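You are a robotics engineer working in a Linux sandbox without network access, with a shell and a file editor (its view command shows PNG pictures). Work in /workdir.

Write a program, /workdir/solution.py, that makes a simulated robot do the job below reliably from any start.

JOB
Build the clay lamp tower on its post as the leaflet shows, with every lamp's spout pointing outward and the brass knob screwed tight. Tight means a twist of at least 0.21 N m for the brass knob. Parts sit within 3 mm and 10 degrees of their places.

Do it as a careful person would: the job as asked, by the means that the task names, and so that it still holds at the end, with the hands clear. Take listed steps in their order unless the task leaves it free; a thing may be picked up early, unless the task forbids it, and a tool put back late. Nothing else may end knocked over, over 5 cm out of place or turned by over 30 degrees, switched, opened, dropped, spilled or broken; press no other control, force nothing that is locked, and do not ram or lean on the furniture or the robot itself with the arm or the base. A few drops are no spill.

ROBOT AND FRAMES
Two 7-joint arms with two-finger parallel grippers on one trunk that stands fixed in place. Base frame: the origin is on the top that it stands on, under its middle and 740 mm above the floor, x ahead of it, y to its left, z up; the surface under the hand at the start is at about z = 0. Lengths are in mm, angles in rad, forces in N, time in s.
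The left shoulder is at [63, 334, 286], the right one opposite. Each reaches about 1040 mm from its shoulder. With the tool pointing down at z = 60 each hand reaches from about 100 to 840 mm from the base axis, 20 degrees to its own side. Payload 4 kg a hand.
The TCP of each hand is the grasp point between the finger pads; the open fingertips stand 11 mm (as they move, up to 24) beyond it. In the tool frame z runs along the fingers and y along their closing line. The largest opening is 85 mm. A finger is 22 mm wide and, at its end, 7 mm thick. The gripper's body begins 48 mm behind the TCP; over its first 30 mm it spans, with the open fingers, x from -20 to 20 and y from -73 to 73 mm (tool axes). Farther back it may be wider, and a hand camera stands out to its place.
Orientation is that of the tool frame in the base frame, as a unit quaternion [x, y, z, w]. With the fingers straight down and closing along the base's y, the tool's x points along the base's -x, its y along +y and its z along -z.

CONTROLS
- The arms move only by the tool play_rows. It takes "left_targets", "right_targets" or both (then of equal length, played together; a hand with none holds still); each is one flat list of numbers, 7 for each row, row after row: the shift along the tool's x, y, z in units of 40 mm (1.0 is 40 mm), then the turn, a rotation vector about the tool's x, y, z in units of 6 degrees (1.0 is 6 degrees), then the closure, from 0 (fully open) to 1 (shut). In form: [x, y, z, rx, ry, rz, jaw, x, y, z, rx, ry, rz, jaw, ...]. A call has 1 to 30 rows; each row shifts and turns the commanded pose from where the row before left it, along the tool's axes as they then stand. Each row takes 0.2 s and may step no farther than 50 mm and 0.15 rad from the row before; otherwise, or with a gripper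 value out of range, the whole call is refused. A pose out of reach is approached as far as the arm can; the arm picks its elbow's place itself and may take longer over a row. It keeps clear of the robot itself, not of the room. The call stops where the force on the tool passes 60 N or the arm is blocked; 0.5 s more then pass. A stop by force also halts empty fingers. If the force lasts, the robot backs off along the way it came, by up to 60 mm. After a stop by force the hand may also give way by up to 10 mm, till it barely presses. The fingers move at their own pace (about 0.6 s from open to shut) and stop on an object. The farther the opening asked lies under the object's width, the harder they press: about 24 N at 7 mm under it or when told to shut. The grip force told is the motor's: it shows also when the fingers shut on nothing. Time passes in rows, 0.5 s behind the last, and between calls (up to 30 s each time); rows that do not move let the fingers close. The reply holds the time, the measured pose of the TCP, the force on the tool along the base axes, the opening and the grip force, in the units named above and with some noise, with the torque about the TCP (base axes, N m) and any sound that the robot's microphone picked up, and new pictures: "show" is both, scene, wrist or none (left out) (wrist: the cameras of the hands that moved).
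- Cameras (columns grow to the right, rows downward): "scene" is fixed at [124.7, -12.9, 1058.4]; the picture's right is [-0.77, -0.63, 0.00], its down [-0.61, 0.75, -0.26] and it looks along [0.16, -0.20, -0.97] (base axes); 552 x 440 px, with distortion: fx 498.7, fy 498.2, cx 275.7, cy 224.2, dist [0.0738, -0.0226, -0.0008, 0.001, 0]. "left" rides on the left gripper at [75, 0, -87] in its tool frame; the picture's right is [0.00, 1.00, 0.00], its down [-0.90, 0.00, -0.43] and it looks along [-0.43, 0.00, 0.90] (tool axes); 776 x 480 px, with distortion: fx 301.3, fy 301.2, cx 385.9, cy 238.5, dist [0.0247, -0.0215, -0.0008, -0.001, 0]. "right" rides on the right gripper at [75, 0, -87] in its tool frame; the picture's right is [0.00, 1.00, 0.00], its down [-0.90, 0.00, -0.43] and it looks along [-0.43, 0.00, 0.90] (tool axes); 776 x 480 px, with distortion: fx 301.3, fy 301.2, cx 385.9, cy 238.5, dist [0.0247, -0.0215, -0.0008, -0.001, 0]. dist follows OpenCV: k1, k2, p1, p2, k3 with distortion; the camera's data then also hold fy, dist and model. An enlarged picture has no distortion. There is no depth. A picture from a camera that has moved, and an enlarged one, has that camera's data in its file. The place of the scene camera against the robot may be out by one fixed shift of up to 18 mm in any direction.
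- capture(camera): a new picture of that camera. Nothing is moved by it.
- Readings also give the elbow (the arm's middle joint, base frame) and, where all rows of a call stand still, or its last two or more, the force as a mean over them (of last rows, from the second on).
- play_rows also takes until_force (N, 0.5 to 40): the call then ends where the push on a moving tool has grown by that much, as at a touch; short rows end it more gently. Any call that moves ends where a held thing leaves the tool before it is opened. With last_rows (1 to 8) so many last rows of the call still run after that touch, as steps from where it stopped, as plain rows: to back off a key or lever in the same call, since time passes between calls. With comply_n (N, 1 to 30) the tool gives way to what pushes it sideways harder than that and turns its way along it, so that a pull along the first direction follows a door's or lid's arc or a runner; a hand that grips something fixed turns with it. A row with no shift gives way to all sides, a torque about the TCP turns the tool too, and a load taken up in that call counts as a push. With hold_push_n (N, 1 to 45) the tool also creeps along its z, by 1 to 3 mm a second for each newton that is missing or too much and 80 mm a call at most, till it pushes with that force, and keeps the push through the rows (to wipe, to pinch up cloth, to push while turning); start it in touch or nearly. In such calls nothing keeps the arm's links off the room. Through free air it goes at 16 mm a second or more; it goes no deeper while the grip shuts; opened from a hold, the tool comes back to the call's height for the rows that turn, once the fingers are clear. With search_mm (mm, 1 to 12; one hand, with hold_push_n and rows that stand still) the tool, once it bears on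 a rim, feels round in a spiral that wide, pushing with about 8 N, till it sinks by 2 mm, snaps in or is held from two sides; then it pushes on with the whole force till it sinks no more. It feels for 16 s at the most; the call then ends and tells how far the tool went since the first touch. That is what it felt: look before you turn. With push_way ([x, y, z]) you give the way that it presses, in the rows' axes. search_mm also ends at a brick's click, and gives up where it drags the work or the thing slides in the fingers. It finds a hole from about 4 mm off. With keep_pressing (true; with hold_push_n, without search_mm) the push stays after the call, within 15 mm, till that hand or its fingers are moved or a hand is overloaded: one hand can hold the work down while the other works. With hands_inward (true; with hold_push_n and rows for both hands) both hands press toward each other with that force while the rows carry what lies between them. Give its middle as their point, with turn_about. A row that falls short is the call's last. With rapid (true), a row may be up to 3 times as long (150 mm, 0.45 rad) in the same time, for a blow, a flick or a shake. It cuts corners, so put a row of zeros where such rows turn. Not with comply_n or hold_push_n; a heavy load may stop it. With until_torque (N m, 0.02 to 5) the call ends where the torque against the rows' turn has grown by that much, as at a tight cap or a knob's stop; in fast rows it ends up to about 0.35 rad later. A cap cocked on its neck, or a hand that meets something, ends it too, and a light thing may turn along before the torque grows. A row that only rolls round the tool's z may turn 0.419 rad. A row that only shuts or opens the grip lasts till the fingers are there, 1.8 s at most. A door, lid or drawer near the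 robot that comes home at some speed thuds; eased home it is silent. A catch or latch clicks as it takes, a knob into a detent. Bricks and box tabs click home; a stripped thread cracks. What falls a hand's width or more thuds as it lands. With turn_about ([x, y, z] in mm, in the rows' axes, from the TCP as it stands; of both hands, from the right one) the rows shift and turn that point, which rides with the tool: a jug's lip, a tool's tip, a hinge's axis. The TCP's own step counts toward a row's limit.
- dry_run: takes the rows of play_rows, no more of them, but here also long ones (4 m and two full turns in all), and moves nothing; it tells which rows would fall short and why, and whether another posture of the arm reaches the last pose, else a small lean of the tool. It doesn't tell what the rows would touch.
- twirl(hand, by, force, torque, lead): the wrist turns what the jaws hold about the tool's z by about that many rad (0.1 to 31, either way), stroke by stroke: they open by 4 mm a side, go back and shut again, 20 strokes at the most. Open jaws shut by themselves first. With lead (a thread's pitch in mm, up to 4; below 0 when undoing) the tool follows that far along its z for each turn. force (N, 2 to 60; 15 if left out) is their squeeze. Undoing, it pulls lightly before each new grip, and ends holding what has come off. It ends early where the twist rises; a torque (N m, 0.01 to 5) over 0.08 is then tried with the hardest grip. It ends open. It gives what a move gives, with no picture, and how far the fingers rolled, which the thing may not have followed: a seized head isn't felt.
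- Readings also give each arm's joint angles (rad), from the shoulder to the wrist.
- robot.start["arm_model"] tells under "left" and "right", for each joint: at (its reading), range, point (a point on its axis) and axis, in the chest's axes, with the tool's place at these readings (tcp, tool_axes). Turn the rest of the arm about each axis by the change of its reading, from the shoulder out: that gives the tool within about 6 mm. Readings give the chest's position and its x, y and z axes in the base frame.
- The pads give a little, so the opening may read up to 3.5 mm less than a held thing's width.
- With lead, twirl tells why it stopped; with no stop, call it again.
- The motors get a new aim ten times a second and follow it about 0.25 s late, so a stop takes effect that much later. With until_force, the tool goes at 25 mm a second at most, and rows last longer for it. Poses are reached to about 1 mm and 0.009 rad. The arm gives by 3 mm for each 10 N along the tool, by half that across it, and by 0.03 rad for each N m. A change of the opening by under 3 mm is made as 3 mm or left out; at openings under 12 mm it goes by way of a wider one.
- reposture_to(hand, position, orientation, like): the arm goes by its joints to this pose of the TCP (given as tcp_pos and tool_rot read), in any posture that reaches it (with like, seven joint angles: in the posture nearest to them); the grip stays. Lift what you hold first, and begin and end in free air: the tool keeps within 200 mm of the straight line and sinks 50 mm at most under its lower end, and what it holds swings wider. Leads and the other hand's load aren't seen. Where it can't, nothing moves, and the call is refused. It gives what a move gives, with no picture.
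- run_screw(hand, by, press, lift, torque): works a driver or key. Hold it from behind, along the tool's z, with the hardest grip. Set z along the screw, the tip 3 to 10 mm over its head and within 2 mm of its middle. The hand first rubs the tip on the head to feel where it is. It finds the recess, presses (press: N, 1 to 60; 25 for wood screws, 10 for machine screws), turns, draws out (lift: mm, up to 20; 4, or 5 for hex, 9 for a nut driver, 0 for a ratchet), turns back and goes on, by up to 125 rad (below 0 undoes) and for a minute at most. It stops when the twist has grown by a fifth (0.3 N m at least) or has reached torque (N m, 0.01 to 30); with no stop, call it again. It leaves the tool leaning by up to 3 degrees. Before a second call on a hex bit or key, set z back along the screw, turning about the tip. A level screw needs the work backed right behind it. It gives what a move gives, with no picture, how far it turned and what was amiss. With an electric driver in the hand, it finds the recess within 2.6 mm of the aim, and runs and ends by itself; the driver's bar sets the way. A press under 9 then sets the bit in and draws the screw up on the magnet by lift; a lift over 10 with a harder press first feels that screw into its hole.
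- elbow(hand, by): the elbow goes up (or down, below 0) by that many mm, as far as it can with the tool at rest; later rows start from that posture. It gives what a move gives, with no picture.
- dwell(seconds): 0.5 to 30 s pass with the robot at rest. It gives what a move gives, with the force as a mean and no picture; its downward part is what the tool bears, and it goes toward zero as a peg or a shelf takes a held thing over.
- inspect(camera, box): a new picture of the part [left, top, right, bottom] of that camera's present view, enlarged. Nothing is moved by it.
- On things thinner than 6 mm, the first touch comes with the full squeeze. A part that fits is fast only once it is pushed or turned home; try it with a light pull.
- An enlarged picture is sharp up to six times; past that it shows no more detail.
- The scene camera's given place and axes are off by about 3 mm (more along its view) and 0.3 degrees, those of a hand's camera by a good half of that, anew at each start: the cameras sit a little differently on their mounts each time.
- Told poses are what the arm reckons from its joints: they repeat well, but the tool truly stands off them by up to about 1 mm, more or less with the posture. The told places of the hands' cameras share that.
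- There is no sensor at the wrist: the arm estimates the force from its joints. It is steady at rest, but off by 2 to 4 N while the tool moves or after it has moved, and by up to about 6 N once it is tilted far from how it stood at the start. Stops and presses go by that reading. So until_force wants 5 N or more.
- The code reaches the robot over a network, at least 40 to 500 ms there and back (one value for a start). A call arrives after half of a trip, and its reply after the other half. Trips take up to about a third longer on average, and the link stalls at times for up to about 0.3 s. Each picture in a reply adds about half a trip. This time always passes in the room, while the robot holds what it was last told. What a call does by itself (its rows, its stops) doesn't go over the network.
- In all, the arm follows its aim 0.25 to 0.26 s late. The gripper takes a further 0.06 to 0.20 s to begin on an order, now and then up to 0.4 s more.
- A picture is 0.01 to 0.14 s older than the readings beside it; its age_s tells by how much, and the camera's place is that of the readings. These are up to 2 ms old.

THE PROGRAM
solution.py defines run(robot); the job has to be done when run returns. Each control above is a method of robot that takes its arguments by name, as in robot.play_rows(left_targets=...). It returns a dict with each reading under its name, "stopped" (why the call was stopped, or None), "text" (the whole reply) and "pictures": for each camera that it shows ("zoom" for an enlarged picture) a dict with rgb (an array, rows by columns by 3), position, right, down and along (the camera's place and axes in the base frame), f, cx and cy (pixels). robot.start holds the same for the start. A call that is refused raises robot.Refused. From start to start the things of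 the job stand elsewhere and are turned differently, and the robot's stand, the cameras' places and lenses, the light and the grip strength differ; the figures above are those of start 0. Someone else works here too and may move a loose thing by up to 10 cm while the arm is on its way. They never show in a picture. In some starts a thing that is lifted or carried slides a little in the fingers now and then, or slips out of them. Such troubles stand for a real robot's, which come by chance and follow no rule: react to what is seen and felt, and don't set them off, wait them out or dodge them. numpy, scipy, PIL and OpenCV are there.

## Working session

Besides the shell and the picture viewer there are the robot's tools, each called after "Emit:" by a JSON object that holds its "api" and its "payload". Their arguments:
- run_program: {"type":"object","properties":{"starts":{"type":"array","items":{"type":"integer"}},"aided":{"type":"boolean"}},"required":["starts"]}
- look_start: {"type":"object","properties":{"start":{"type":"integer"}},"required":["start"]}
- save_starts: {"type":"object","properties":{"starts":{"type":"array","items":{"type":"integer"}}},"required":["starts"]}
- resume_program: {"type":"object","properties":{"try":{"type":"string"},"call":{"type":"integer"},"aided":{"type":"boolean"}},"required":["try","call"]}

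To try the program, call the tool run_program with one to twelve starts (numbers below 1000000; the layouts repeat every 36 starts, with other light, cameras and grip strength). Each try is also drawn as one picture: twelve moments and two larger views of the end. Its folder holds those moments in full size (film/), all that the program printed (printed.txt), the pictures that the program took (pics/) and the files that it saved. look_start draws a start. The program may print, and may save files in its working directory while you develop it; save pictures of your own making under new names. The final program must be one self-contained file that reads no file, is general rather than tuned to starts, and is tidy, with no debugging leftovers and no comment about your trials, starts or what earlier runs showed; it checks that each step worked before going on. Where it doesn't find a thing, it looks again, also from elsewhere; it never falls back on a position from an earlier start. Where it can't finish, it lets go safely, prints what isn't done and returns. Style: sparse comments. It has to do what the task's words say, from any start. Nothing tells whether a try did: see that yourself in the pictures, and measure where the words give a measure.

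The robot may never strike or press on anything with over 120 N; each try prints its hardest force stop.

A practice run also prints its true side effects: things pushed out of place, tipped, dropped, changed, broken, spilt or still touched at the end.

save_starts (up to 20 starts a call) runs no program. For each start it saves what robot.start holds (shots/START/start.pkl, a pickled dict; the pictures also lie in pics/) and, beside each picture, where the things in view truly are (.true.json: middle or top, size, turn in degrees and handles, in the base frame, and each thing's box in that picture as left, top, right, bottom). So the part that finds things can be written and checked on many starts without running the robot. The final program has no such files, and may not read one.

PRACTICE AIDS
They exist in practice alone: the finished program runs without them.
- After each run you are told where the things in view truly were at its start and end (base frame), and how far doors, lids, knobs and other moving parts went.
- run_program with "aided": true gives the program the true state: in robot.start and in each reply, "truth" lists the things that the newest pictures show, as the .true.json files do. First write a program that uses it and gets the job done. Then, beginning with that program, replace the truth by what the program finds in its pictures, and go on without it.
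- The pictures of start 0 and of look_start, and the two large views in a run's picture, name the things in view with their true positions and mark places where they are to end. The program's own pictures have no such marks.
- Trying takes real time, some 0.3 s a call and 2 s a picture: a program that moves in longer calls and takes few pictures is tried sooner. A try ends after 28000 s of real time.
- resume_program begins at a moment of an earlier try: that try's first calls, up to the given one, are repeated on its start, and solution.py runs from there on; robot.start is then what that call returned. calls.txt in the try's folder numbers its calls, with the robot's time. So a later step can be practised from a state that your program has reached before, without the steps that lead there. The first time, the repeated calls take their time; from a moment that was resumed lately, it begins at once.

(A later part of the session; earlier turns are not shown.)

Emit:
{"api": "run_program", "payload": {"starts": [8,22,17,18,19,20,21,23,26,27,29,32], "aided": true}}

```text
start 8: the program ran to its end; ended at 1414 s after 1017 calls; force stops 0; side effects: none; picture: runs/018_start8/film.png
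truly, at the start (base frame, mm): lamp tower foot middle [215.0, 15.0, 97.0], turned -83.0 degrees; short bead middle [360.0, 89.0, 20.0], turned -176.0 degrees; wide tier middle [402.0, 354.0, 28.0], turned -170.0 degrees; red oil lamp middle [151.0, 163.0, 25.0], turned 169.0 degrees; red oil lamp middle [184.0, 241.0, 25.0], turned -110.0 degrees; red oil lamp middle [136.0, 325.0, 17.0], turned -161.0 degrees; red oil lamp middle [279.0, 156.0, 25.0], turned -100.0 degrees; tall bead middle [369.0, -119.0, 35.0], turned 138.0 degrees; narrow tier middle [400.0, -322.0, 28.0], turned -84.0 degrees; yellow oil lamp middle [154.0, -120.0, 25.0], turned -140.0 degrees; yellow oil lamp middle [150.0, -210.0, 25.0], turned 145.0 degrees; yellow oil lamp middle [188.0, -304.0, 25.0], turned -60.0 degrees; yellow oil lamp middle [279.0, -134.0, 25.0], turned -100.0 degrees; brass knob middle [171.0, -403.0, 15.0], turned -143.0 degrees; leaflet middle [560.0, -16.0, 133.0], turned -95.0 degrees; narrow tier board middle [288.0, -240.0, 6.0], turned -90.0 degrees
truly, at the end (base frame, mm): lamp tower foot middle [215.0, 15.0, 97.0], turned -83.0 degrees; short bead middle [215.0, 15.0, 54.0], turned 101.0 degrees; wide tier middle [215.0, 16.0, 84.0], turned 97.0 degrees; red oil lamp middle [295.0, 25.0, 81.0], turned 97.0 degrees; red oil lamp middle [136.0, 6.0, 81.0], turned -83.0 degrees; red oil lamp middle [225.0, -63.0, 81.0], turned 7.0 degrees; red oil lamp middle [206.0, 95.0, 81.0], turned -173.0 degrees; tall bead middle [215.0, 16.0, 123.0], turned 108.0 degrees; narrow tier middle [215.0, 15.0, 162.0], turned 8.0 degrees; yellow oil lamp middle [167.0, 52.0, 159.0], turned -127.0 degrees; yellow oil lamp middle [252.0, 63.0, 159.0], turned 143.0 degrees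; yellow oil lamp middle [178.0, -33.0, 159.0], turned -37.0 degrees; yellow oil lamp middle [263.0, -22.0, 159.0], turned 53.0 degrees; brass knob middle [215.0, 15.0, 199.0], turned 16.0 degrees; cloth middle [276.0, 602.0, 26.0], its own corners [[272.0, 603.0, 1.0], [232.0, 695.0, 10.0], [225.0, 553.0, 16.0], [220.0, 499.0, 1.0]], 20% lying open; narrow tier board middle [288.0, -240.0, 6.0], turned -90.0 degrees
Trouble: there is no way to take the red lamp
Trouble: there is no way to take the red lamp
Trouble: there is no way to take the red lamp
Trouble: there is no way to take the red lamp

start 22: the program ran to its end; ended at 452 s after 354 calls; force stops 0; side effects: tower lamp is still touched; picture: runs/018_start22/film.png
truly, at the start (base frame, mm): lamp tower foot middle [398.0, 110.0, 97.0], turned -90.0 degrees; short bead middle [518.0, 205.0, 19.0], turned -129.0 degrees; wide tier middle [441.0, 462.0, 28.0], turned -90.0 degrees; red oil lamp middle [300.0, 252.0, 25.0], turned -169.0 degrees; red oil lamp middle [284.0, 341.0, 25.0], turned -110.0 degrees; red oil lamp middle [235.0, 473.0, 16.0], turned -172.0 degrees; red oil lamp middle [415.0, 265.0, 25.0], turned -140.0 degrees; tall bead middle [374.0, -196.0, 35.0], turned -26.0 degrees; narrow tier middle [500.0, -199.0, 28.0], turned -168.0 degrees; yellow oil lamp middle [255.0, -14.0, 25.0], turned 49.0 degrees; yellow oil lamp middle [284.0, -119.0, 25.0], turned -110.0 degrees; yellow oil lamp middle [470.0, -29.0, 25.0], turned -57.0 degrees; yellow oil lamp middle [379.0, -34.0, 25.0], turned -100.0 degrees; brass knob middle [388.0, -265.0, 27.0], turned 113.0 degrees; wide tier board middle [388.0, 360.0, 6.0], turned -90.0 degrees; narrow tier board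 middle [388.0, -140.0, 6.0], turned -90.0 degrees
truly, at the end (base frame, mm): lamp tower foot middle [398.0, 110.0, 97.0], turned -90.0 degrees; short bead middle [399.0, 110.0, 54.0], turned -168.0 degrees; wide tier middle [399.0, 110.0, 84.0], turned -89.0 degrees; red oil lamp middle [398.0, 189.0, 82.0], turned -178.0 degrees; red oil lamp middle [283.0, 340.0, 241.0], turned -110.0 degrees; red oil lamp middle [400.0, 30.0, 82.0], turned 1.0 degrees; red oil lamp middle [415.0, 265.0, 25.0], turned -140.0 degrees; narrow tier middle [500.0, -199.0, 28.0], turned -168.0 degrees; yellow oil lamp middle [255.0, -14.0, 25.0], turned 49.0 degrees; yellow oil lamp middle [470.0, -29.0, 25.0], turned -57.0 degrees; yellow oil lamp middle [379.0, -34.0, 25.0], turned -100.0 degrees; wide tier board middle [388.0, 360.0, 6.0], turned -90.0 degrees; cloth middle [376.0, 702.0, 26.0], its own corners [[373.0, 703.0, 1.0], [333.0, 795.0, 10.0], [325.0, 652.0, 16.0], [321.0, 599.0, 1.0]], 20% lying open
Trouble: there is no place to set the red lamp down
Trouble: there is no place to set the red lamp down
Trouble: there is no place to set the red lamp down
Trouble: there is no place to set the red lamp down
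Trouble: there is no place to set the red lamp down
Trouble: there is no place to set the red lamp down
Trouble: there is no place to set the red lamp down
Not finished, as there is no place to set the red lamp down. Still to do: red lamp, red lamp, tall bead, narrow tier, yellow lamp, yellow lamp, yellow lamp, yellow lamp, brass knob, tightening the knob.
The hands could not be taken aside: there is no place to set the red lamp down.

start 17: the program ran to its end; ended at 1008 s after 729 calls; force stops 0; side effects: none; picture: runs/018_start17/film.png
truly, at the start (base frame, mm): lamp tower foot middle [425.0, -193.0, 97.0], turned -91.0 degrees; short bead middle [453.0, -68.0, 26.0], turned -93.0 degrees; wide tier middle [425.0, 102.0, 28.0], turned -40.0 degrees; red oil lamp middle [293.0, -45.0, 25.0], turned -70.0 degrees; red oil lamp middle [282.0, 37.0, 25.0], turned -105.0 degrees; red oil lamp middle [243.0, 133.0, 25.0], turned 179.0 degrees; red oil lamp middle [383.0, -41.0, 25.0], turned -95.0 degrees; tall bead middle [505.0, -371.0, 35.0], turned -109.0 degrees; narrow tier middle [461.0, -530.0, 28.0], turned -65.0 degrees; yellow oil lamp middle [288.0, -342.0, 25.0], turned -77.0 degrees; yellow oil lamp middle [280.0, -419.0, 25.0], turned -112.0 degrees; yellow oil lamp middle [280.0, -504.0, 25.0], turned -62.0 degrees; yellow oil lamp middle [426.0, -372.0, 25.0], turned 46.0 degrees; brass knob middle [333.0, -558.0, 33.0], turned 88.0 degrees; leaflet middle [670.0, -187.0, 133.0], turned -91.0 degrees; wide tier board middle [383.0, 63.0, 6.0], turned -85.0 degrees
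truly, at the end (base frame, mm): lamp tower foot middle [425.0, -193.0, 97.0], turned -92.0 degrees; short bead middle [426.0, -192.0, 54.0], turned -64.0 degrees; wide tier middle [425.0, -192.0, 84.0], turned 178.0 degrees; red oil lamp middle [423.0, -272.0, 81.0], turned -2.0 degrees; red oil lamp middle [345.0, -190.0, 81.0], turned -91.0 degrees; red oil lamp middle [427.0, -112.0, 81.0], turned 178.0 degrees; red oil lamp middle [505.0, -195.0, 81.0], turned 89.0 degrees; tall bead middle [425.0, -192.0, 123.0], turned -78.0 degrees; narrow tier middle [425.0, -192.0, 162.0], turned -4.0 degrees; yellow oil lamp middle [379.0, -233.0, 159.0], turned -50.0 degrees; yellow oil lamp middle [385.0, -146.0, 159.0], turned -138.0 degrees; yellow oil lamp middle [471.0, -152.0, 159.0], turned 132.0 degrees; yellow oil lamp middle [464.0, -238.0, 159.0], turned 42.0 degrees; brass knob middle [425.0, -193.0, 199.0], turned 142.0 degrees; cloth middle [376.0, 402.0, 26.0], its own corners [[373.0, 403.0, 1.0], [333.0, 495.0, 10.0], [325.0, 352.0, 16.0], [321.0, 299.0, 1.0]], 20% lying open; narrow tier board middle [383.0, -444.0, 6.0], turned -92.0 degrees
Trouble: the brass knob has been moved

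start 18: the program ran to its end; ended at 1027 s after 765 calls; force stops 0; side effects: none; picture: runs/018_start18/film.png
truly, at the start (base frame, mm): lamp tower foot middle [398.0, -190.0, 97.0], turned -90.0 degrees; short bead middle [483.0, -36.0, 26.0], turned -94.0 degrees; wide tier middle [451.0, 143.0, 28.0], turned -90.0 degrees; red oil lamp middle [279.0, -33.0, 25.0], turned 79.0 degrees; red oil lamp middle [286.0, 65.0, 25.0], turned -114.0 degrees; red oil lamp middle [280.0, 160.0, 25.0], turned 44.0 degrees; red oil lamp middle [361.0, -54.0, 25.0], turned 97.0 degrees; tall bead middle [507.0, -356.0, 35.0], turned -179.0 degrees; narrow tier middle [430.0, -472.0, 28.0], turned -93.0 degrees; yellow oil lamp middle [280.0, -314.0, 25.0], turned 170.0 degrees; yellow oil lamp middle [252.0, -418.0, 25.0], turned -126.0 degrees; yellow oil lamp middle [249.0, -515.0, 25.0], turned -8.0 degrees; yellow oil lamp middle [400.0, -338.0, 25.0], turned -152.0 degrees; brass knob middle [373.0, -569.0, 27.0], turned 162.0 degrees; wide tier board middle [390.0, 76.0, 6.0], turned -94.0 degrees; leaflet middle [677.0, -231.0, 133.0], turned -89.0 degrees
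truly, at the end (base frame, mm): lamp tower foot middle [398.0, -189.0, 97.0], turned -90.0 degrees; short bead middle [398.0, -188.0, 54.0], turned -64.0 degrees; wide tier middle [398.0, -190.0, 84.0], turned -90.0 degrees; red oil lamp middle [479.0, -190.0, 81.0], turned 90.0 degrees; red oil lamp middle [398.0, -110.0, 81.0], turned 180.0 degrees; red oil lamp middle [398.0, -270.0, 81.0], turned 0.0 degrees; red oil lamp middle [318.0, -189.0, 81.0], turned -89.0 degrees; tall bead middle [399.0, -190.0, 123.0], turned -149.0 degrees; narrow tier middle [398.0, -190.0, 162.0], turned 0.0 degrees; yellow oil lamp middle [356.0, -147.0, 159.0], turned -135.0 degrees; yellow oil lamp middle [356.0, -234.0, 159.0], turned -45.0 degrees; yellow oil lamp middle [441.0, -232.0, 159.0], turned 46.0 degrees; yellow oil lamp middle [442.0, -146.0, 159.0], turned 136.0 degrees; brass knob middle [398.0, -189.0, 199.0], turned -82.0 degrees; cloth middle [376.0, 402.0, 26.0], its own corners [[372.0, 403.0, 1.0], [333.0, 495.0, 10.0], [325.0, 353.0, 16.0], [320.0, 299.0, 1.0]], 20% lying open; narrow tier board middle [388.0, -434.0, 6.0], turned -93.0 degrees
Trouble: the brass knob is not where it was

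start 19: the program ran to its end; ended at 1205 s after 762 calls; force stops 0; side effects: none; picture: runs/018_start19/film.png
truly, at the start (base frame, mm): lamp tower foot middle [421.0, -177.0, 97.0], turned 94.0 degrees; short bead middle [472.0, -14.0, 26.0], turned -60.0 degrees; wide tier middle [499.0, 152.0, 28.0], turned -79.0 degrees; red oil lamp middle [289.0, -41.0, 25.0], turned -75.0 degrees; red oil lamp middle [321.0, 31.0, 25.0], turned 79.0 degrees; red oil lamp middle [251.0, 169.0, 25.0], turned 166.0 degrees; red oil lamp middle [379.0, -44.0, 25.0], turned -100.0 degrees; tall bead middle [465.0, -314.0, 35.0], turned -2.0 degrees; narrow tier middle [393.0, -476.0, 28.0], turned 10.0 degrees; yellow oil lamp middle [272.0, -340.0, 25.0], turned 162.0 degrees; yellow oil lamp middle [240.0, -436.0, 18.0], turned 45.0 degrees; yellow oil lamp middle [269.0, -527.0, 25.0], turned -73.0 degrees; yellow oil lamp middle [405.0, -355.0, 25.0], turned -4.0 degrees; brass knob middle [475.0, -583.0, 27.0], turned -17.0 degrees; narrow tier board middle [391.0, -444.0, 6.0], turned -90.0 degrees; wide tier board middle [388.0, 60.0, 6.0], turned -90.0 degrees
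truly, at the end (base frame, mm): lamp tower foot middle [421.0, -177.0, 97.0], turned 94.0 degrees; short bead middle [421.0, -176.0, 54.0], turned -90.0 degrees; wide tier middle [422.0, -177.0, 84.0], turned -87.0 degrees; red oil lamp middle [417.0, -97.0, 81.0], turned -177.0 degrees; red oil lamp middle [501.0, -172.0, 81.0], turned 94.0 degrees; red oil lamp middle [342.0, -181.0, 81.0], turned -87.0 degrees; red oil lamp middle [425.0, -256.0, 81.0], turned 3.0 degrees; tall bead middle [422.0, -177.0, 123.0], turned 27.0 degrees; narrow tier middle [421.0, -177.0, 162.0], turned 95.0 degrees; yellow oil lamp middle [460.0, -129.0, 159.0], turned 140.0 degrees; yellow oil lamp middle [382.0, -223.0, 159.0], turned -41.0 degrees; yellow oil lamp middle [374.0, -137.0, 159.0], turned -129.0 degrees; yellow oil lamp middle [468.0, -215.0, 159.0], turned 49.0 degrees; brass knob middle [421.0, -177.0, 199.0], turned -84.0 degrees; cloth middle [376.0, 402.0, 26.0], its own corners [[372.0, 403.0, 1.0], [333.0, 495.0, 10.0], [325.0, 353.0, 16.0], [320.0, 299.0, 1.0]], 20% lying open; narrow tier board middle [391.0, -444.0, 6.0], turned -90.0 degrees
Trouble: the yellow lamp has been moved

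start 20: the program ran to its end; ended at 1255 s after 987 calls; force stops 0; side effects: none; picture: runs/018_start20/film.png
truly, at the start (base frame, mm): lamp tower foot middle [398.0, -190.0, 97.0], turned -90.0 degrees; short bead middle [488.0, -45.0, 26.0], turned -90.0 degrees; wide tier middle [433.0, 95.0, 28.0], turned -45.0 degrees; red oil lamp middle [251.0, -71.0, 25.0], turned -167.0 degrees; red oil lamp middle [284.0, 41.0, 25.0], turned -110.0 degrees; red oil lamp middle [225.0, 115.0, 13.0], turned -85.0 degrees; red oil lamp middle [379.0, -44.0, 25.0], turned -100.0 degrees; tall bead middle [500.0, -305.0, 35.0], turned -34.0 degrees; narrow tier middle [433.0, -475.0, 28.0], turned -90.0 degrees; yellow oil lamp middle [310.0, -313.0, 25.0], turned 91.0 degrees; yellow oil lamp middle [271.0, -439.0, 25.0], turned -93.0 degrees; yellow oil lamp middle [238.0, -515.0, 19.0], turned 66.0 degrees; yellow oil lamp middle [403.0, -342.0, 25.0], turned 142.0 degrees; brass knob middle [435.0, -599.0, 11.0], turned -70.0 degrees; leaflet middle [671.0, -145.0, 133.0], turned -87.0 degrees; narrow tier board middle [388.0, -440.0, 6.0], turned -90.0 degrees
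truly, at the end (base frame, mm): lamp tower foot middle [398.0, -190.0, 97.0], turned -90.0 degrees; short bead middle [398.0, -191.0, 54.0], turned -90.0 degrees; wide tier middle [398.0, -190.0, 84.0], turned -1.0 degrees; red oil lamp middle [477.0, -191.0, 81.0], turned 90.0 degrees; red oil lamp middle [318.0, -189.0, 81.0], turned -91.0 degrees; red oil lamp middle [399.0, -110.0, 81.0], turned 180.0 degrees; red oil lamp middle [397.0, -270.0, 81.0], turned 0.0 degrees; tall bead middle [397.0, -190.0, 123.0], turned -3.0 degrees; narrow tier middle [398.0, -190.0, 162.0], turned 0.0 degrees; yellow oil lamp middle [442.0, -148.0, 159.0], turned 135.0 degrees; yellow oil lamp middle [355.0, -233.0, 159.0], turned -45.0 degrees; yellow oil lamp middle [358.0, -146.0, 159.0], turned -176.0 degrees; yellow oil lamp middle [442.0, -234.0, 159.0], turned 45.0 degrees; brass knob middle [398.0, -190.0, 199.0], turned 50.0 degrees; cloth middle [376.0, 402.0, 26.0], its own corners [[372.0, 403.0, 1.0], [333.0, 495.0, 10.0], [325.0, 353.0, 16.0], [320.0, 299.0, 1.0]], 20% lying open; narrow tier board middle [388.0, -440.0, 6.0], turned -90.0 degrees
Trouble: the yellow lamp has been moved
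Trouble: the brass knob would not go into its place

start 21: the program ran to its end; ended at 1091 s after 687 calls; force stops 0; side effects: none; picture: runs/018_start21/film.png
truly, at the start (base frame, mm): lamp tower foot middle [390.0, -181.0, 97.0], turned -95.0 degrees; short bead middle [485.0, -38.0, 26.0], turned -90.0 degrees; wide tier middle [430.0, 102.0, 28.0], turned -45.0 degrees; red oil lamp middle [286.0, -35.0, 25.0], turned -75.0 degrees; red oil lamp middle [281.0, 47.0, 25.0], turned -110.0 degrees; red oil lamp middle [249.0, 161.0, 25.0], turned 173.0 degrees; red oil lamp middle [376.0, -38.0, 25.0], turned -100.0 degrees; tall bead middle [462.0, -343.0, 35.0], turned -95.0 degrees; narrow tier middle [405.0, -496.0, 28.0], turned 38.0 degrees; yellow oil lamp middle [264.0, -331.0, 25.0], turned -80.0 degrees; yellow oil lamp middle [252.0, -408.0, 25.0], turned -115.0 degrees; yellow oil lamp middle [273.0, -504.0, 25.0], turned 95.0 degrees; yellow oil lamp middle [354.0, -333.0, 25.0], turned -105.0 degrees; brass knob middle [261.0, -618.0, 11.0], turned -146.0 degrees; leaflet middle [666.0, -223.0, 133.0], turned -92.0 degrees; narrow tier board middle [353.0, -439.0, 6.0], turned -95.0 degrees
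truly, at the end (base frame, mm): lamp tower foot middle [390.0, -180.0, 97.0], turned -95.0 degrees; short bead middle [390.0, -180.0, 54.0], turned -90.0 degrees; wide tier middle [389.0, -181.0, 84.0], turned -95.0 degrees; red oil lamp middle [382.0, -261.0, 81.0], turned -6.0 degrees; red oil lamp middle [310.0, -173.0, 81.0], turned -95.0 degrees; red oil lamp middle [397.0, -101.0, 81.0], turned 175.0 degrees; red oil lamp middle [469.0, -188.0, 81.0], turned 86.0 degrees; tall bead middle [389.0, -180.0, 123.0], turned -65.0 degrees; narrow tier middle [389.0, -181.0, 162.0], turned 85.0 degrees; yellow oil lamp middle [349.0, -135.0, 159.0], turned -141.0 degrees; yellow oil lamp middle [342.0, -220.0, 159.0], turned -50.0 degrees; yellow oil lamp middle [436.0, -142.0, 159.0], turned 130.0 degrees; yellow oil lamp middle [429.0, -227.0, 159.0], turned 41.0 degrees; brass knob middle [390.0, -180.0, 199.0], turned 75.0 degrees; cloth middle [376.0, 402.0, 26.0], its own corners [[373.0, 403.0, 1.0], [333.0, 495.0, 10.0], [325.0, 352.0, 16.0], [321.0, 299.0, 1.0]], 20% lying open; narrow tier board middle [353.0, -439.0, 6.0], turned -95.0 degrees

start 23: the program ran to its end; ended at 1576 s after 885 calls; force stops 0; side effects: none; picture: runs/018_start23/film.png
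truly, at the start (base frame, mm): lamp tower foot middle [378.0, -180.0, 97.0], turned -93.0 degrees; short bead middle [438.0, -45.0, 26.0], turned -90.0 degrees; wide tier middle [383.0, 95.0, 28.0], turned -45.0 degrees; red oil lamp middle [239.0, -41.0, 25.0], turned -75.0 degrees; red oil lamp middle [188.0, 35.0, 20.0], turned 91.0 degrees; red oil lamp middle [238.0, 120.0, 25.0], turned -60.0 degrees; red oil lamp middle [329.0, -44.0, 25.0], turned -100.0 degrees; tall bead middle [466.0, -371.0, 35.0], turned -106.0 degrees; narrow tier middle [383.0, -475.0, 28.0], turned -90.0 degrees; yellow oil lamp middle [230.0, -317.0, 25.0], turned 178.0 degrees; yellow oil lamp middle [234.0, -419.0, 25.0], turned -110.0 degrees; yellow oil lamp middle [183.0, -491.0, 14.0], turned -94.0 degrees; yellow oil lamp middle [329.0, -334.0, 25.0], turned -100.0 degrees; brass knob middle [357.0, -610.0, 11.0], turned 45.0 degrees; narrow tier board middle [338.0, -440.0, 6.0], turned -90.0 degrees; leaflet middle [611.0, -290.0, 133.0], turned -90.0 degrees
truly, at the end (base frame, mm): lamp tower foot middle [378.0, -180.0, 97.0], turned -93.0 degrees; short bead middle [378.0, -180.0, 54.0], turned -57.0 degrees; wide tier middle [378.0, -180.0, 84.0], turned 87.0 degrees; red oil lamp middle [382.0, -100.0, 81.0], turned 177.0 degrees; red oil lamp middle [374.0, -260.0, 81.0], turned -4.0 degrees; red oil lamp middle [298.0, -176.0, 81.0], turned -92.0 degrees; red oil lamp middle [458.0, -184.0, 81.0], turned 87.0 degrees; tall bead middle [378.0, -181.0, 123.0], turned -76.0 degrees; narrow tier middle [378.0, -180.0, 162.0], turned -2.0 degrees; yellow oil lamp middle [337.0, -136.0, 159.0], turned -136.0 degrees; yellow oil lamp middle [334.0, -222.0, 159.0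], turned -47.0 degrees; yellow oil lamp middle [423.0, -139.0, 159.0], turned 133.0 degrees; yellow oil lamp middle [420.0, -225.0, 159.0], turned 43.0 degrees; brass knob middle [378.0, -180.0, 199.0], turned -30.0 degrees; cloth middle [326.0, 402.0, 26.0], its own corners [[323.0, 403.0, 1.0], [283.0, 495.0, 10.0], [275.0, 352.0, 16.0], [271.0, 299.0, 1.0]], 20% lying open; leaflet middle [80.0, -944.0, 513.0], turned -180.0 degrees
Trouble: the red lamp has been moved

start 26: the program ran to its end; ended at 861 s after 648 calls; force stops 0; side effects: none; picture: runs/018_start26/film.png
truly, at the start (base frame, mm): lamp tower foot middle [398.0, -175.0, 97.0], turned -90.0 degrees; short bead middle [486.0, -33.0, 26.0], turned -89.0 degrees; wide tier middle [428.0, 106.0, 28.0], turned -44.0 degrees; red oil lamp middle [287.0, -33.0, 25.0], turned -74.0 degrees; red oil lamp middle [281.0, 49.0, 25.0], turned -109.0 degrees; red oil lamp middle [282.0, 128.0, 25.0], turned -59.0 degrees; red oil lamp middle [377.0, -34.0, 25.0], turned -99.0 degrees; tall bead middle [463.0, -358.0, 35.0], turned -134.0 degrees; narrow tier middle [493.0, -519.0, 28.0], turned 14.0 degrees; yellow oil lamp middle [293.0, -324.0, 25.0], turned -79.0 degrees; yellow oil lamp middle [283.0, -401.0, 25.0], turned -114.0 degrees; yellow oil lamp middle [280.0, -486.0, 25.0], turned -64.0 degrees; yellow oil lamp middle [378.0, -355.0, 25.0], turned 57.0 degrees; brass knob middle [331.0, -541.0, 33.0], turned 86.0 degrees; narrow tier board middle [385.0, -430.0, 6.0], turned -94.0 degrees; wide tier board middle [384.0, 70.0, 6.0], turned -89.0 degrees
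truly, at the end (base frame, mm): lamp tower foot middle [399.0, -175.0, 97.0], turned -90.0 degrees; short bead middle [399.0, -175.0, 54.0], turned -89.0 degrees; wide tier middle [399.0, -175.0, 84.0], turned 91.0 degrees; red oil lamp middle [401.0, -255.0, 81.0], turned 2.0 degrees; red oil lamp middle [397.0, -95.0, 81.0], turned -179.0 degrees; red oil lamp middle [320.0, -176.0, 81.0], turned -89.0 degrees; red oil lamp middle [479.0, -173.0, 81.0], turned 93.0 degrees; tall bead middle [400.0, -175.0, 123.0], turned -104.0 degrees; narrow tier middle [399.0, -175.0, 162.0], turned 89.0 degrees; yellow oil lamp middle [354.0, -218.0, 159.0], turned -47.0 degrees; yellow oil lamp middle [356.0, -130.0, 159.0], turned -136.0 degrees; yellow oil lamp middle [443.0, -132.0, 159.0], turned 136.0 degrees; yellow oil lamp middle [441.0, -218.0, 159.0], turned 43.0 degrees; brass knob middle [399.0, -175.0, 199.0], turned 157.0 degrees; cloth middle [376.0, 402.0, 26.0], its own corners [[372.0, 403.0, 1.0], [333.0, 495.0, 10.0], [325.0, 353.0, 16.0], [320.0, 299.0, 1.0]], 20% lying open; narrow tier board middle [385.0, -430.0, 6.0], turned -94.0 degrees

start 27: the program ran to its end; ended at 952 s after 683 calls; force stops 0; side effects: none; picture: runs/018_start27/film.png
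truly, at the start (base frame, mm): lamp tower foot middle [408.0, -184.0, 97.0], turned -99.0 degrees; short bead middle [487.0, -30.0, 26.0], turned -88.0 degrees; wide tier middle [427.0, 108.0, 28.0], turned -43.0 degrees; red oil lamp middle [288.0, -33.0, 25.0], turned -73.0 degrees; red oil lamp middle [281.0, 128.0, 25.0], turned -58.0 degrees; red oil lamp middle [378.0, -33.0, 25.0], turned -98.0 degrees; tall bead middle [507.0, -312.0, 35.0], turned -166.0 degrees; narrow tier middle [511.0, -500.0, 28.0], turned -137.0 degrees; yellow oil lamp middle [251.0, -327.0, 25.0], turned -143.0 degrees; yellow oil lamp middle [284.0, -419.0, 25.0], turned -110.0 degrees; yellow oil lamp middle [288.0, -504.0, 25.0], turned -60.0 degrees; yellow oil lamp middle [376.0, -520.0, 25.0], turned 83.0 degrees; brass knob middle [415.0, -607.0, 11.0], turned -109.0 degrees; leaflet middle [666.0, -100.0, 133.0], turned -92.0 degrees; wide tier board middle [383.0, 71.0, 6.0], turned -88.0 degrees; narrow tier board middle [388.0, -440.0, 6.0], turned -90.0 degrees
truly, at the end (base frame, mm): lamp tower foot middle [409.0, -184.0, 97.0], turned -99.0 degrees; short bead middle [409.0, -183.0, 54.0], turned -58.0 degrees; wide tier middle [409.0, -184.0, 84.0], turned -10.0 degrees; red oil lamp middle [396.0, -262.0, 81.0], turned -10.0 degrees; red oil lamp middle [423.0, -105.0, 81.0], turned 171.0 degrees; red oil lamp middle [331.0, -171.0, 81.0], turned -100.0 degrees; red oil lamp middle [488.0, -197.0, 81.0], turned 81.0 degrees; tall bead middle [410.0, -184.0, 123.0], turned -136.0 degrees; narrow tier middle [409.0, -184.0, 162.0], turned -99.0 degrees; yellow oil lamp middle [360.0, -220.0, 159.0], turned -54.0 degrees; yellow oil lamp middle [373.0, -134.0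, 159.0], turned -144.0 degrees; yellow oil lamp middle [444.0, -234.0, 159.0], turned 35.0 degrees; yellow oil lamp middle [459.0, -148.0, 159.0], turned 126.0 degrees; brass knob middle [409.0, -184.0, 199.0], turned 65.0 degrees; cloth middle [376.0, 402.0, 26.0], its own corners [[373.0, 403.0, 1.0], [333.0, 495.0, 10.0], [325.0, 352.0, 16.0], [321.0, 299.0, 1.0]], 20% lying open; narrow tier board middle [388.0, -440.0, 6.0], turned -90.0 degrees

start 29: the program ran to its end; ended at 995 s after 684 calls; force stops 0; side effects: none; picture: runs/018_start29/film.png
truly, at the start (base frame, mm): lamp tower foot middle [419.0, -190.0, 97.0], turned -89.0 degrees; short bead middle [504.0, -16.0, 26.0], turned 63.0 degrees; wide tier middle [455.0, 149.0, 28.0], turned -175.0 degrees; red oil lamp middle [300.0, -57.0, 25.0], turned -74.0 degrees; red oil lamp middle [293.0, 25.0, 25.0], turned -109.0 degrees; red oil lamp middle [258.0, 125.0, 25.0], turned -7.0 degrees; red oil lamp middle [389.0, -59.0, 25.0], turned -99.0 degrees; tall bead middle [523.0, -371.0, 35.0], turned -87.0 degrees; narrow tier middle [433.0, -475.0, 28.0], turned -90.0 degrees; yellow oil lamp middle [289.0, -341.0, 25.0], turned -75.0 degrees; yellow oil lamp middle [312.0, -421.0, 25.0], turned 86.0 degrees; yellow oil lamp middle [288.0, -504.0, 25.0], turned -60.0 degrees; yellow oil lamp middle [451.0, -320.0, 25.0], turned 140.0 degrees; brass knob middle [480.0, -562.0, 23.0], turned 60.0 degrees; narrow tier board middle [388.0, -440.0, 6.0], turned -90.0 degrees; wide tier board middle [396.0, 46.0, 6.0], turned -89.0 degrees
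truly, at the end (base frame, mm): lamp tower foot middle [419.0, -190.0, 97.0], turned -89.0 degrees; short bead middle [420.0, -190.0, 54.0], turned 33.0 degrees; wide tier middle [419.0, -190.0, 84.0], turned -178.0 degrees; red oil lamp middle [421.0, -270.0, 81.0], turned 1.0 degrees; red oil lamp middle [417.0, -110.0, 81.0], turned -177.0 degrees; red oil lamp middle [339.0, -192.0, 81.0], turned -89.0 degrees; red oil lamp middle [498.0, -188.0, 81.0], turned 93.0 degrees; tall bead middle [419.0, -190.0, 123.0], turned -57.0 degrees; narrow tier middle [419.0, -190.0, 162.0], turned 1.0 degrees; yellow oil lamp middle [376.0, -234.0, 159.0], turned -44.0 degrees; yellow oil lamp middle [462.0, -233.0, 159.0], turned 45.0 degrees; yellow oil lamp middle [462.0, -147.0, 159.0], turned 136.0 degrees; yellow oil lamp middle [376.0, -148.0, 159.0], turned -135.0 degrees; brass knob middle [419.0, -190.0, 199.0], turned -75.0 degrees; cloth middle [376.0, 402.0, 26.0], its own corners [[373.0, 403.0, 1.0], [333.0, 495.0, 10.0], [325.0, 352.0, 16.0], [321.0, 299.0, 1.0]], 20% lying open; narrow tier board middle [388.0, -440.0, 6.0], turned -90.0 degrees

start 32: the program ran to its end; ended at 1316 s after 728 calls; force stops 0; side effects: none; picture: runs/018_start32/film.png
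truly, at the start (base frame, mm): lamp tower foot middle [414.0, -189.0, 97.0], turned -89.0 degrees; short bead middle [488.0, -45.0, 26.0], turned -90.0 degrees; wide tier middle [433.0, 95.0, 28.0], turned -45.0 degrees; red oil lamp middle [289.0, -41.0, 25.0], turned -75.0 degrees; red oil lamp middle [284.0, 41.0, 25.0], turned -110.0 degrees; red oil lamp middle [248.0, 211.0, 19.0], turned -52.0 degrees; red oil lamp middle [379.0, -44.0, 25.0], turned -100.0 degrees; tall bead middle [482.0, -360.0, 35.0], turned 48.0 degrees; narrow tier middle [453.0, -476.0, 28.0], turned 14.0 degrees; yellow oil lamp middle [233.0, -315.0, 18.0], turned -175.0 degrees; yellow oil lamp middle [275.0, -419.0, 25.0], turned -113.0 degrees; yellow oil lamp middle [274.0, -504.0, 25.0], turned -63.0 degrees; yellow oil lamp middle [395.0, -330.0, 25.0], turned -110.0 degrees; brass knob middle [252.0, -568.0, 27.0], turned 127.0 degrees; leaflet middle [667.0, -181.0, 133.0], turned -92.0 degrees; narrow tier board middle [378.0, -446.0, 6.0], turned -93.0 degrees
truly, at the end (base frame, mm): lamp tower foot middle [414.0, -189.0, 97.0], turned -90.0 degrees; short bead middle [413.0, -188.0, 54.0], turned -90.0 degrees; wide tier middle [414.0, -189.0, 84.0], turned 1.0 degrees; red oil lamp middle [335.0, -190.0, 81.0], turned -88.0 degrees; red oil lamp middle [494.0, -187.0, 81.0], turned 91.0 degrees; red oil lamp middle [412.0, -108.0, 81.0], turned 178.0 degrees; red oil lamp middle [416.0, -268.0, 81.0], turned -1.0 degrees; tall bead middle [414.0, -188.0, 123.0], turned 78.0 degrees; narrow tier middle [414.0, -188.0, 162.0], turned 90.0 degrees; yellow oil lamp middle [371.0, -145.0, 159.0], turned -135.0 degrees; yellow oil lamp middle [370.0, -232.0, 159.0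], turned -45.0 degrees; yellow oil lamp middle [457.0, -231.0, 159.0], turned 45.0 degrees; yellow oil lamp middle [456.0, -145.0, 159.0], turned 135.0 degrees; brass knob middle [414.0, -189.0, 199.0], turned -120.0 degrees; cloth middle [376.0, 402.0, 26.0], its own corners [[372.0, 403.0, 1.0], [333.0, 495.0, 10.0], [325.0, 353.0, 16.0], [320.0, 299.0, 1.0]], 20% lying open; narrow tier board middle [378.0, -446.0, 6.0], turned -93.0 degrees
```

```bash
cd /workdir; ls runs/018_start20 | grep -v "^o_\|^state_"; echo "== 22"; grep -B12 -m1 TROUBLE runs/018_start22/log.txt | cut -c1-170; echo "== 20"; sed -n '/DONE narrow/,$p' runs/018_start20/log.txt | grep -v "look\|confirm\|over the mouth\|gripped\|cand" | cut -c1-165 | awk '/plan yellow|verify|TROUBLE|still|plan brass|set down|lowered|searched|stopped|twirl|tight|no reach|examine brass|whole/' | head -70
```

```text
calls.txt
film
film.png
log.txt
pics
printed.txt
solution.py
track.pkl
== 22
  400    confirm d[ 0.5  1.6 -0.1] r[-0. -0. -0.] red lamp m0.24 n32 err [ 1.   1.3 -0.5] tilt 0/0 dyaw -0.0 #317
  405    confirm d[ 0.7  1.6 -0.2] r[-0. -0. -0.] red lamp m0.26 n31 err [ 0.8  1.3 -0.6] tilt 0/0 dyaw -0.0 #320
  406    gripped 47.7 19.5 [ 0.3 -0.4  0.5] [ 1.4 -0.7  1.9]
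  410    no reach right 2 2 1 [ 1.3  0.9 -0.1  0.7  0.4  1.4  2.2]
  410    no reach right 2 2 1 [ 1.3  0.9 -0.1  0.7  0.4  1.4  2.2]
  410    retrace 1
  411    no reach right 2 2 1 [ 1.3  0.9 -0.1  0.7  0.4  1.4  2.2]
  411    follow 0.82 n900 d[ 0.3  0.8 -0.4] r[ 0.3 -0.2 -0.3] err [ 1.1  0.8 -0.3] tilt 1/0 dyaw -0.2 #325
  411    no reach right 1561 120 117 [ 1.3  0.9 -0.1  0.7  0.4  1.4  2.2]
  411    no reach right 1561 120 117 [ 1.3  0.9 -0.1  0.7  0.4  1.4  2.2]
  411    retrace 1
  414    no reach right 1561 120 117 [ 1.3  0.9 -0.1  0.7  0.4  1.4  2.2]
  414 TROUBLE there is no place to set the red lamp down
== 20
  490 plan yellow lamp right cost 3.9 direct tilt 52 lean 63 az 150 z 30 | world slant 13 toward 176
  501 TROUBLE the yellow lamp has been moved
  540    whole tower [ 1.4  0.2 -0.2] 0.6889916518338302
  540    still there? red lamp m0.45 n101 d[ 0.9  0.3 -0.4] r[ 0.3 -0.2 -0.5]
  540    still there? red lamp m0.71 n106 d[-0.2  0.5 -0.3] r[ 0.8 -0.2 -1.3]
  540    still there? red lamp m0.80 n82 d[ 0.7  0.2 -0. ] r[ 0.1 -0.3 -0.4]
  540    still there? red lamp m0.64 n96 d[-0.7  0.9 -0.9] r[-0.7 -0.7 -1.6]
  548 plan yellow lamp right cost 4.5 direct tilt 52 lean 48 az 150 z 33 | world slant 18 toward 166
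  583    lowered [-0.4 -0.2 -0.1] [ 0.3 -0.3  0. ] [1.8 1.3 1.2] 46.8
  588    verify d[-0.5 -0.4 -0.7] r[ 0.  -0.   3.5] yellow lamp m1.13 n31 err [-3.6 -1.9  0.8] tilt 0/0 dyaw 43.2 #539
  595 plan yellow lamp right cost 1.5 direct tilt 0 lean -18 az 180 z 33 | world slant 18 toward -3
  623    lowered [-0.3  0.5  0.2] [-0.1 -0.1 -0.2] [0.4 1.1 0. ] 47.6
  628    verify d[ 0.6  0.8 -0.5] r[ 0.1 -0.5 -0.3] yellow lamp m0.19 n25 err [-0.7 -1.2  0.9] tilt 1/0 dyaw 0.3 #581
  635 plan yellow lamp right cost 3.8 direct tilt 0 lean 0 az 15 z 33 | world slant 0 toward 16
  663    lowered [-0.2 -0.1 -0.3] [-0.1 -0.1  0. ] [0.1 0.2 0.5] 47.2
  668    verify d[ 1.  -0.2 -0.4] r[ 0.1 -0.1  0.8] yellow lamp m0.14 n32 err [-1.3 -0.7  0.1] tilt 0/0 dyaw -0.1 #623
  676 plan yellow lamp right cost 2.0 direct tilt 0 lean 18 az 15 z 33 | world slant 18 toward 67
  706    lowered [0.1 0.4 0.5] [-0.1  0.4  0. ] [-3.3  2.5  2.1] 47.2
  711    verify d[ 0.2 -0.4 -0.5] r[-0.2 -0.4  0.6] yellow lamp m0.15 n32 err [-1.1 -0.5  0.1] tilt 0/0 dyaw -0.3 #666
  717    examine brass knob m0.48 n90 err [-1.7 -0.8  0.3] tilt 114/114 dyaw 0.0 #676
  723 plan brass knob right cost 7.6 SHIFT w30 tilt 114 lean 105 az 15 z -0 | world slant 17 toward -9
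  741    set down at [ 380.  -448.9   25.3] tilt 69
  749    lowered [-0.1 -0.2 -0.3] [-0.1 -0.1 -0.2] [-1.   1.2  0.4] 29.3
  763    examine brass knob m0.22 n86 err [-1.4 -0.3  0.3] tilt 114/115 dyaw 0.0 #714
  763 plan brass knob right cost 4.8 SHIFT w30 tilt 114 lean 105 az 0 z 4 | world slant 9 toward 68
  782    set down at [ 381.2 -447.3   23.5] tilt 57
  790    lowered [-0.2 -0.8 -1. ] [0.2 0.2 0.1] [-3.   0.4  1.5] 30.0
  805    examine brass knob m0.20 n89 err [-1.1 -0.   0.3] tilt 114/115 dyaw 0.0 #748
  805 plan brass knob right cost 4.8 SHIFT w30 tilt 114 lean 105 az 0 z 4 | world slant 9 toward 60
  824    set down at [ 381.  -447.4   23.7] tilt 58
  832    lowered [-0.8  0.4 -0.3] [ 0.  -0.2 -0.2] [-2.8  0.5  1.7] 29.5
  846    examine brass knob m0.20 n87 err [-1.  -0.8  0.2] tilt 114/115 dyaw 0.0 #782
  846 plan brass knob right cost 4.8 SHIFT w30 tilt 114 lean 105 az 0 z 4 | world slant 9 toward 63
  865    set down at [ 381.2 -447.5   23.7] tilt 58
  873    lowered [ 0.9 -0.2 -0.8] [-0.   0.1  0.1] [-2.8 -0.2  0.6] 29.5
  888    examine brass knob m0.18 n88 err [-1.7 -0.5  0.3] tilt 114/115 dyaw 0.0 #816
  888 plan brass knob right cost 4.9 SHIFT w30 tilt 114 lean 105 az 0 z 4 | world slant 9 toward 65
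  908    set down at [ 381.3 -447.4   23.6] tilt 57
  917    lowered [ 0.1 -0.5 -0.1] [ 0.1 -0.  -0. ] [0.4 0.  1.4] 29.5
  922 TROUBLE the brass knob would not go into its place
  963    whole tower [ 0.2  0.2 -0.3] 0.9437053535238822
  963    still there? red lamp m0.44 n101 d[ 0.5  0.4 -0.5] r[ 0.4 -0.2 -0.3]
  963    still there? red lamp m0.56 n106 d[-0.9  0.6 -0.2] r[ 0.8 -0.2 -0.3]
  963    still there? red lamp m0.75 n75 d[0.2 0.7 0. ] r[ 0.4 -0.6  1.1]
  963    still there? red lamp m0.56 n95 d[-1.4  1.  -0.9] r[-0.6 -0.5 -0.6]
  963    still there? yellow lamp m1.16 n102 d[ 0.4 -0.4 -0.8] r[ 0.8 -0.5 -7.5]
  963    still there? yellow lamp m0.73 n104 d[ 0.1  0.1 -0.1] r[-0.6 -0.3  0.7]
  963    still there? yellow lamp m0.58 n89 d[ 0.9 -0.3 -0.4] r[-0.7  0.2  1.8]
  963    still there? yellow lamp m0.44 n96 d[ 1.2  0.1 -0.1] r[ 0.2 -0.   0.2]
  969    examine brass knob m0.24 n89 err [-1.4 -0.5  0.3] tilt 114/115 dyaw 0.0 #887
  969 plan brass knob right cost 4.7 SHIFT w30 tilt 114 lean 90 az 0 z 11 | world slant 24 toward 33
  992    set down at [ 399.9 -422.1   20.7] tilt 42
 1000    lowered [ 0.2  0.6 -0.7] [-0.1  0.1  0.1] [0.3 0.9 0.8] 29.5
 1015    examine brass knob m0.63 n69 err [-2.3 -0.8 -0. ] tilt 0/0 dyaw 0.0 #921
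 1015 plan brass knob right cost 1.5 direct tilt 0 lean 0 az 120 z 28 | world slant 0 toward -20
 1046    lowered [-0.4 -0.   0.8] [-0.  -0.  -0.1] [0.1 0.4 1.1] 29.5
 1051    verify d[-0.4  0.5 -0.3] r[ 0.4  0.1 -8.5] brass knob m0.18 n32 err [-1.5 -0.7 -1.3] tilt 0/0 dyaw 0.0 #957
 1128    twirl None [  0.7   1.4 206.3] 44.4 [-0.8  0.   0.6] 16.406
 1189    twirl None [  1.3   0.9 203.9] 44.0 [-1.6  0.5 -0.4] 12.566
 1242    twirl the twist at the wrist rose to the torque asked for [  0.9   0.5 202.3] 44.4 [-1.1  0.6  0.6] 8.762
 1249    tight [ 397.1 -189.5  177.6] brass knob m0.97 n61 err [-0.9  0.5 -0.4] tilt 0/0 dyaw 0.0 #983
```

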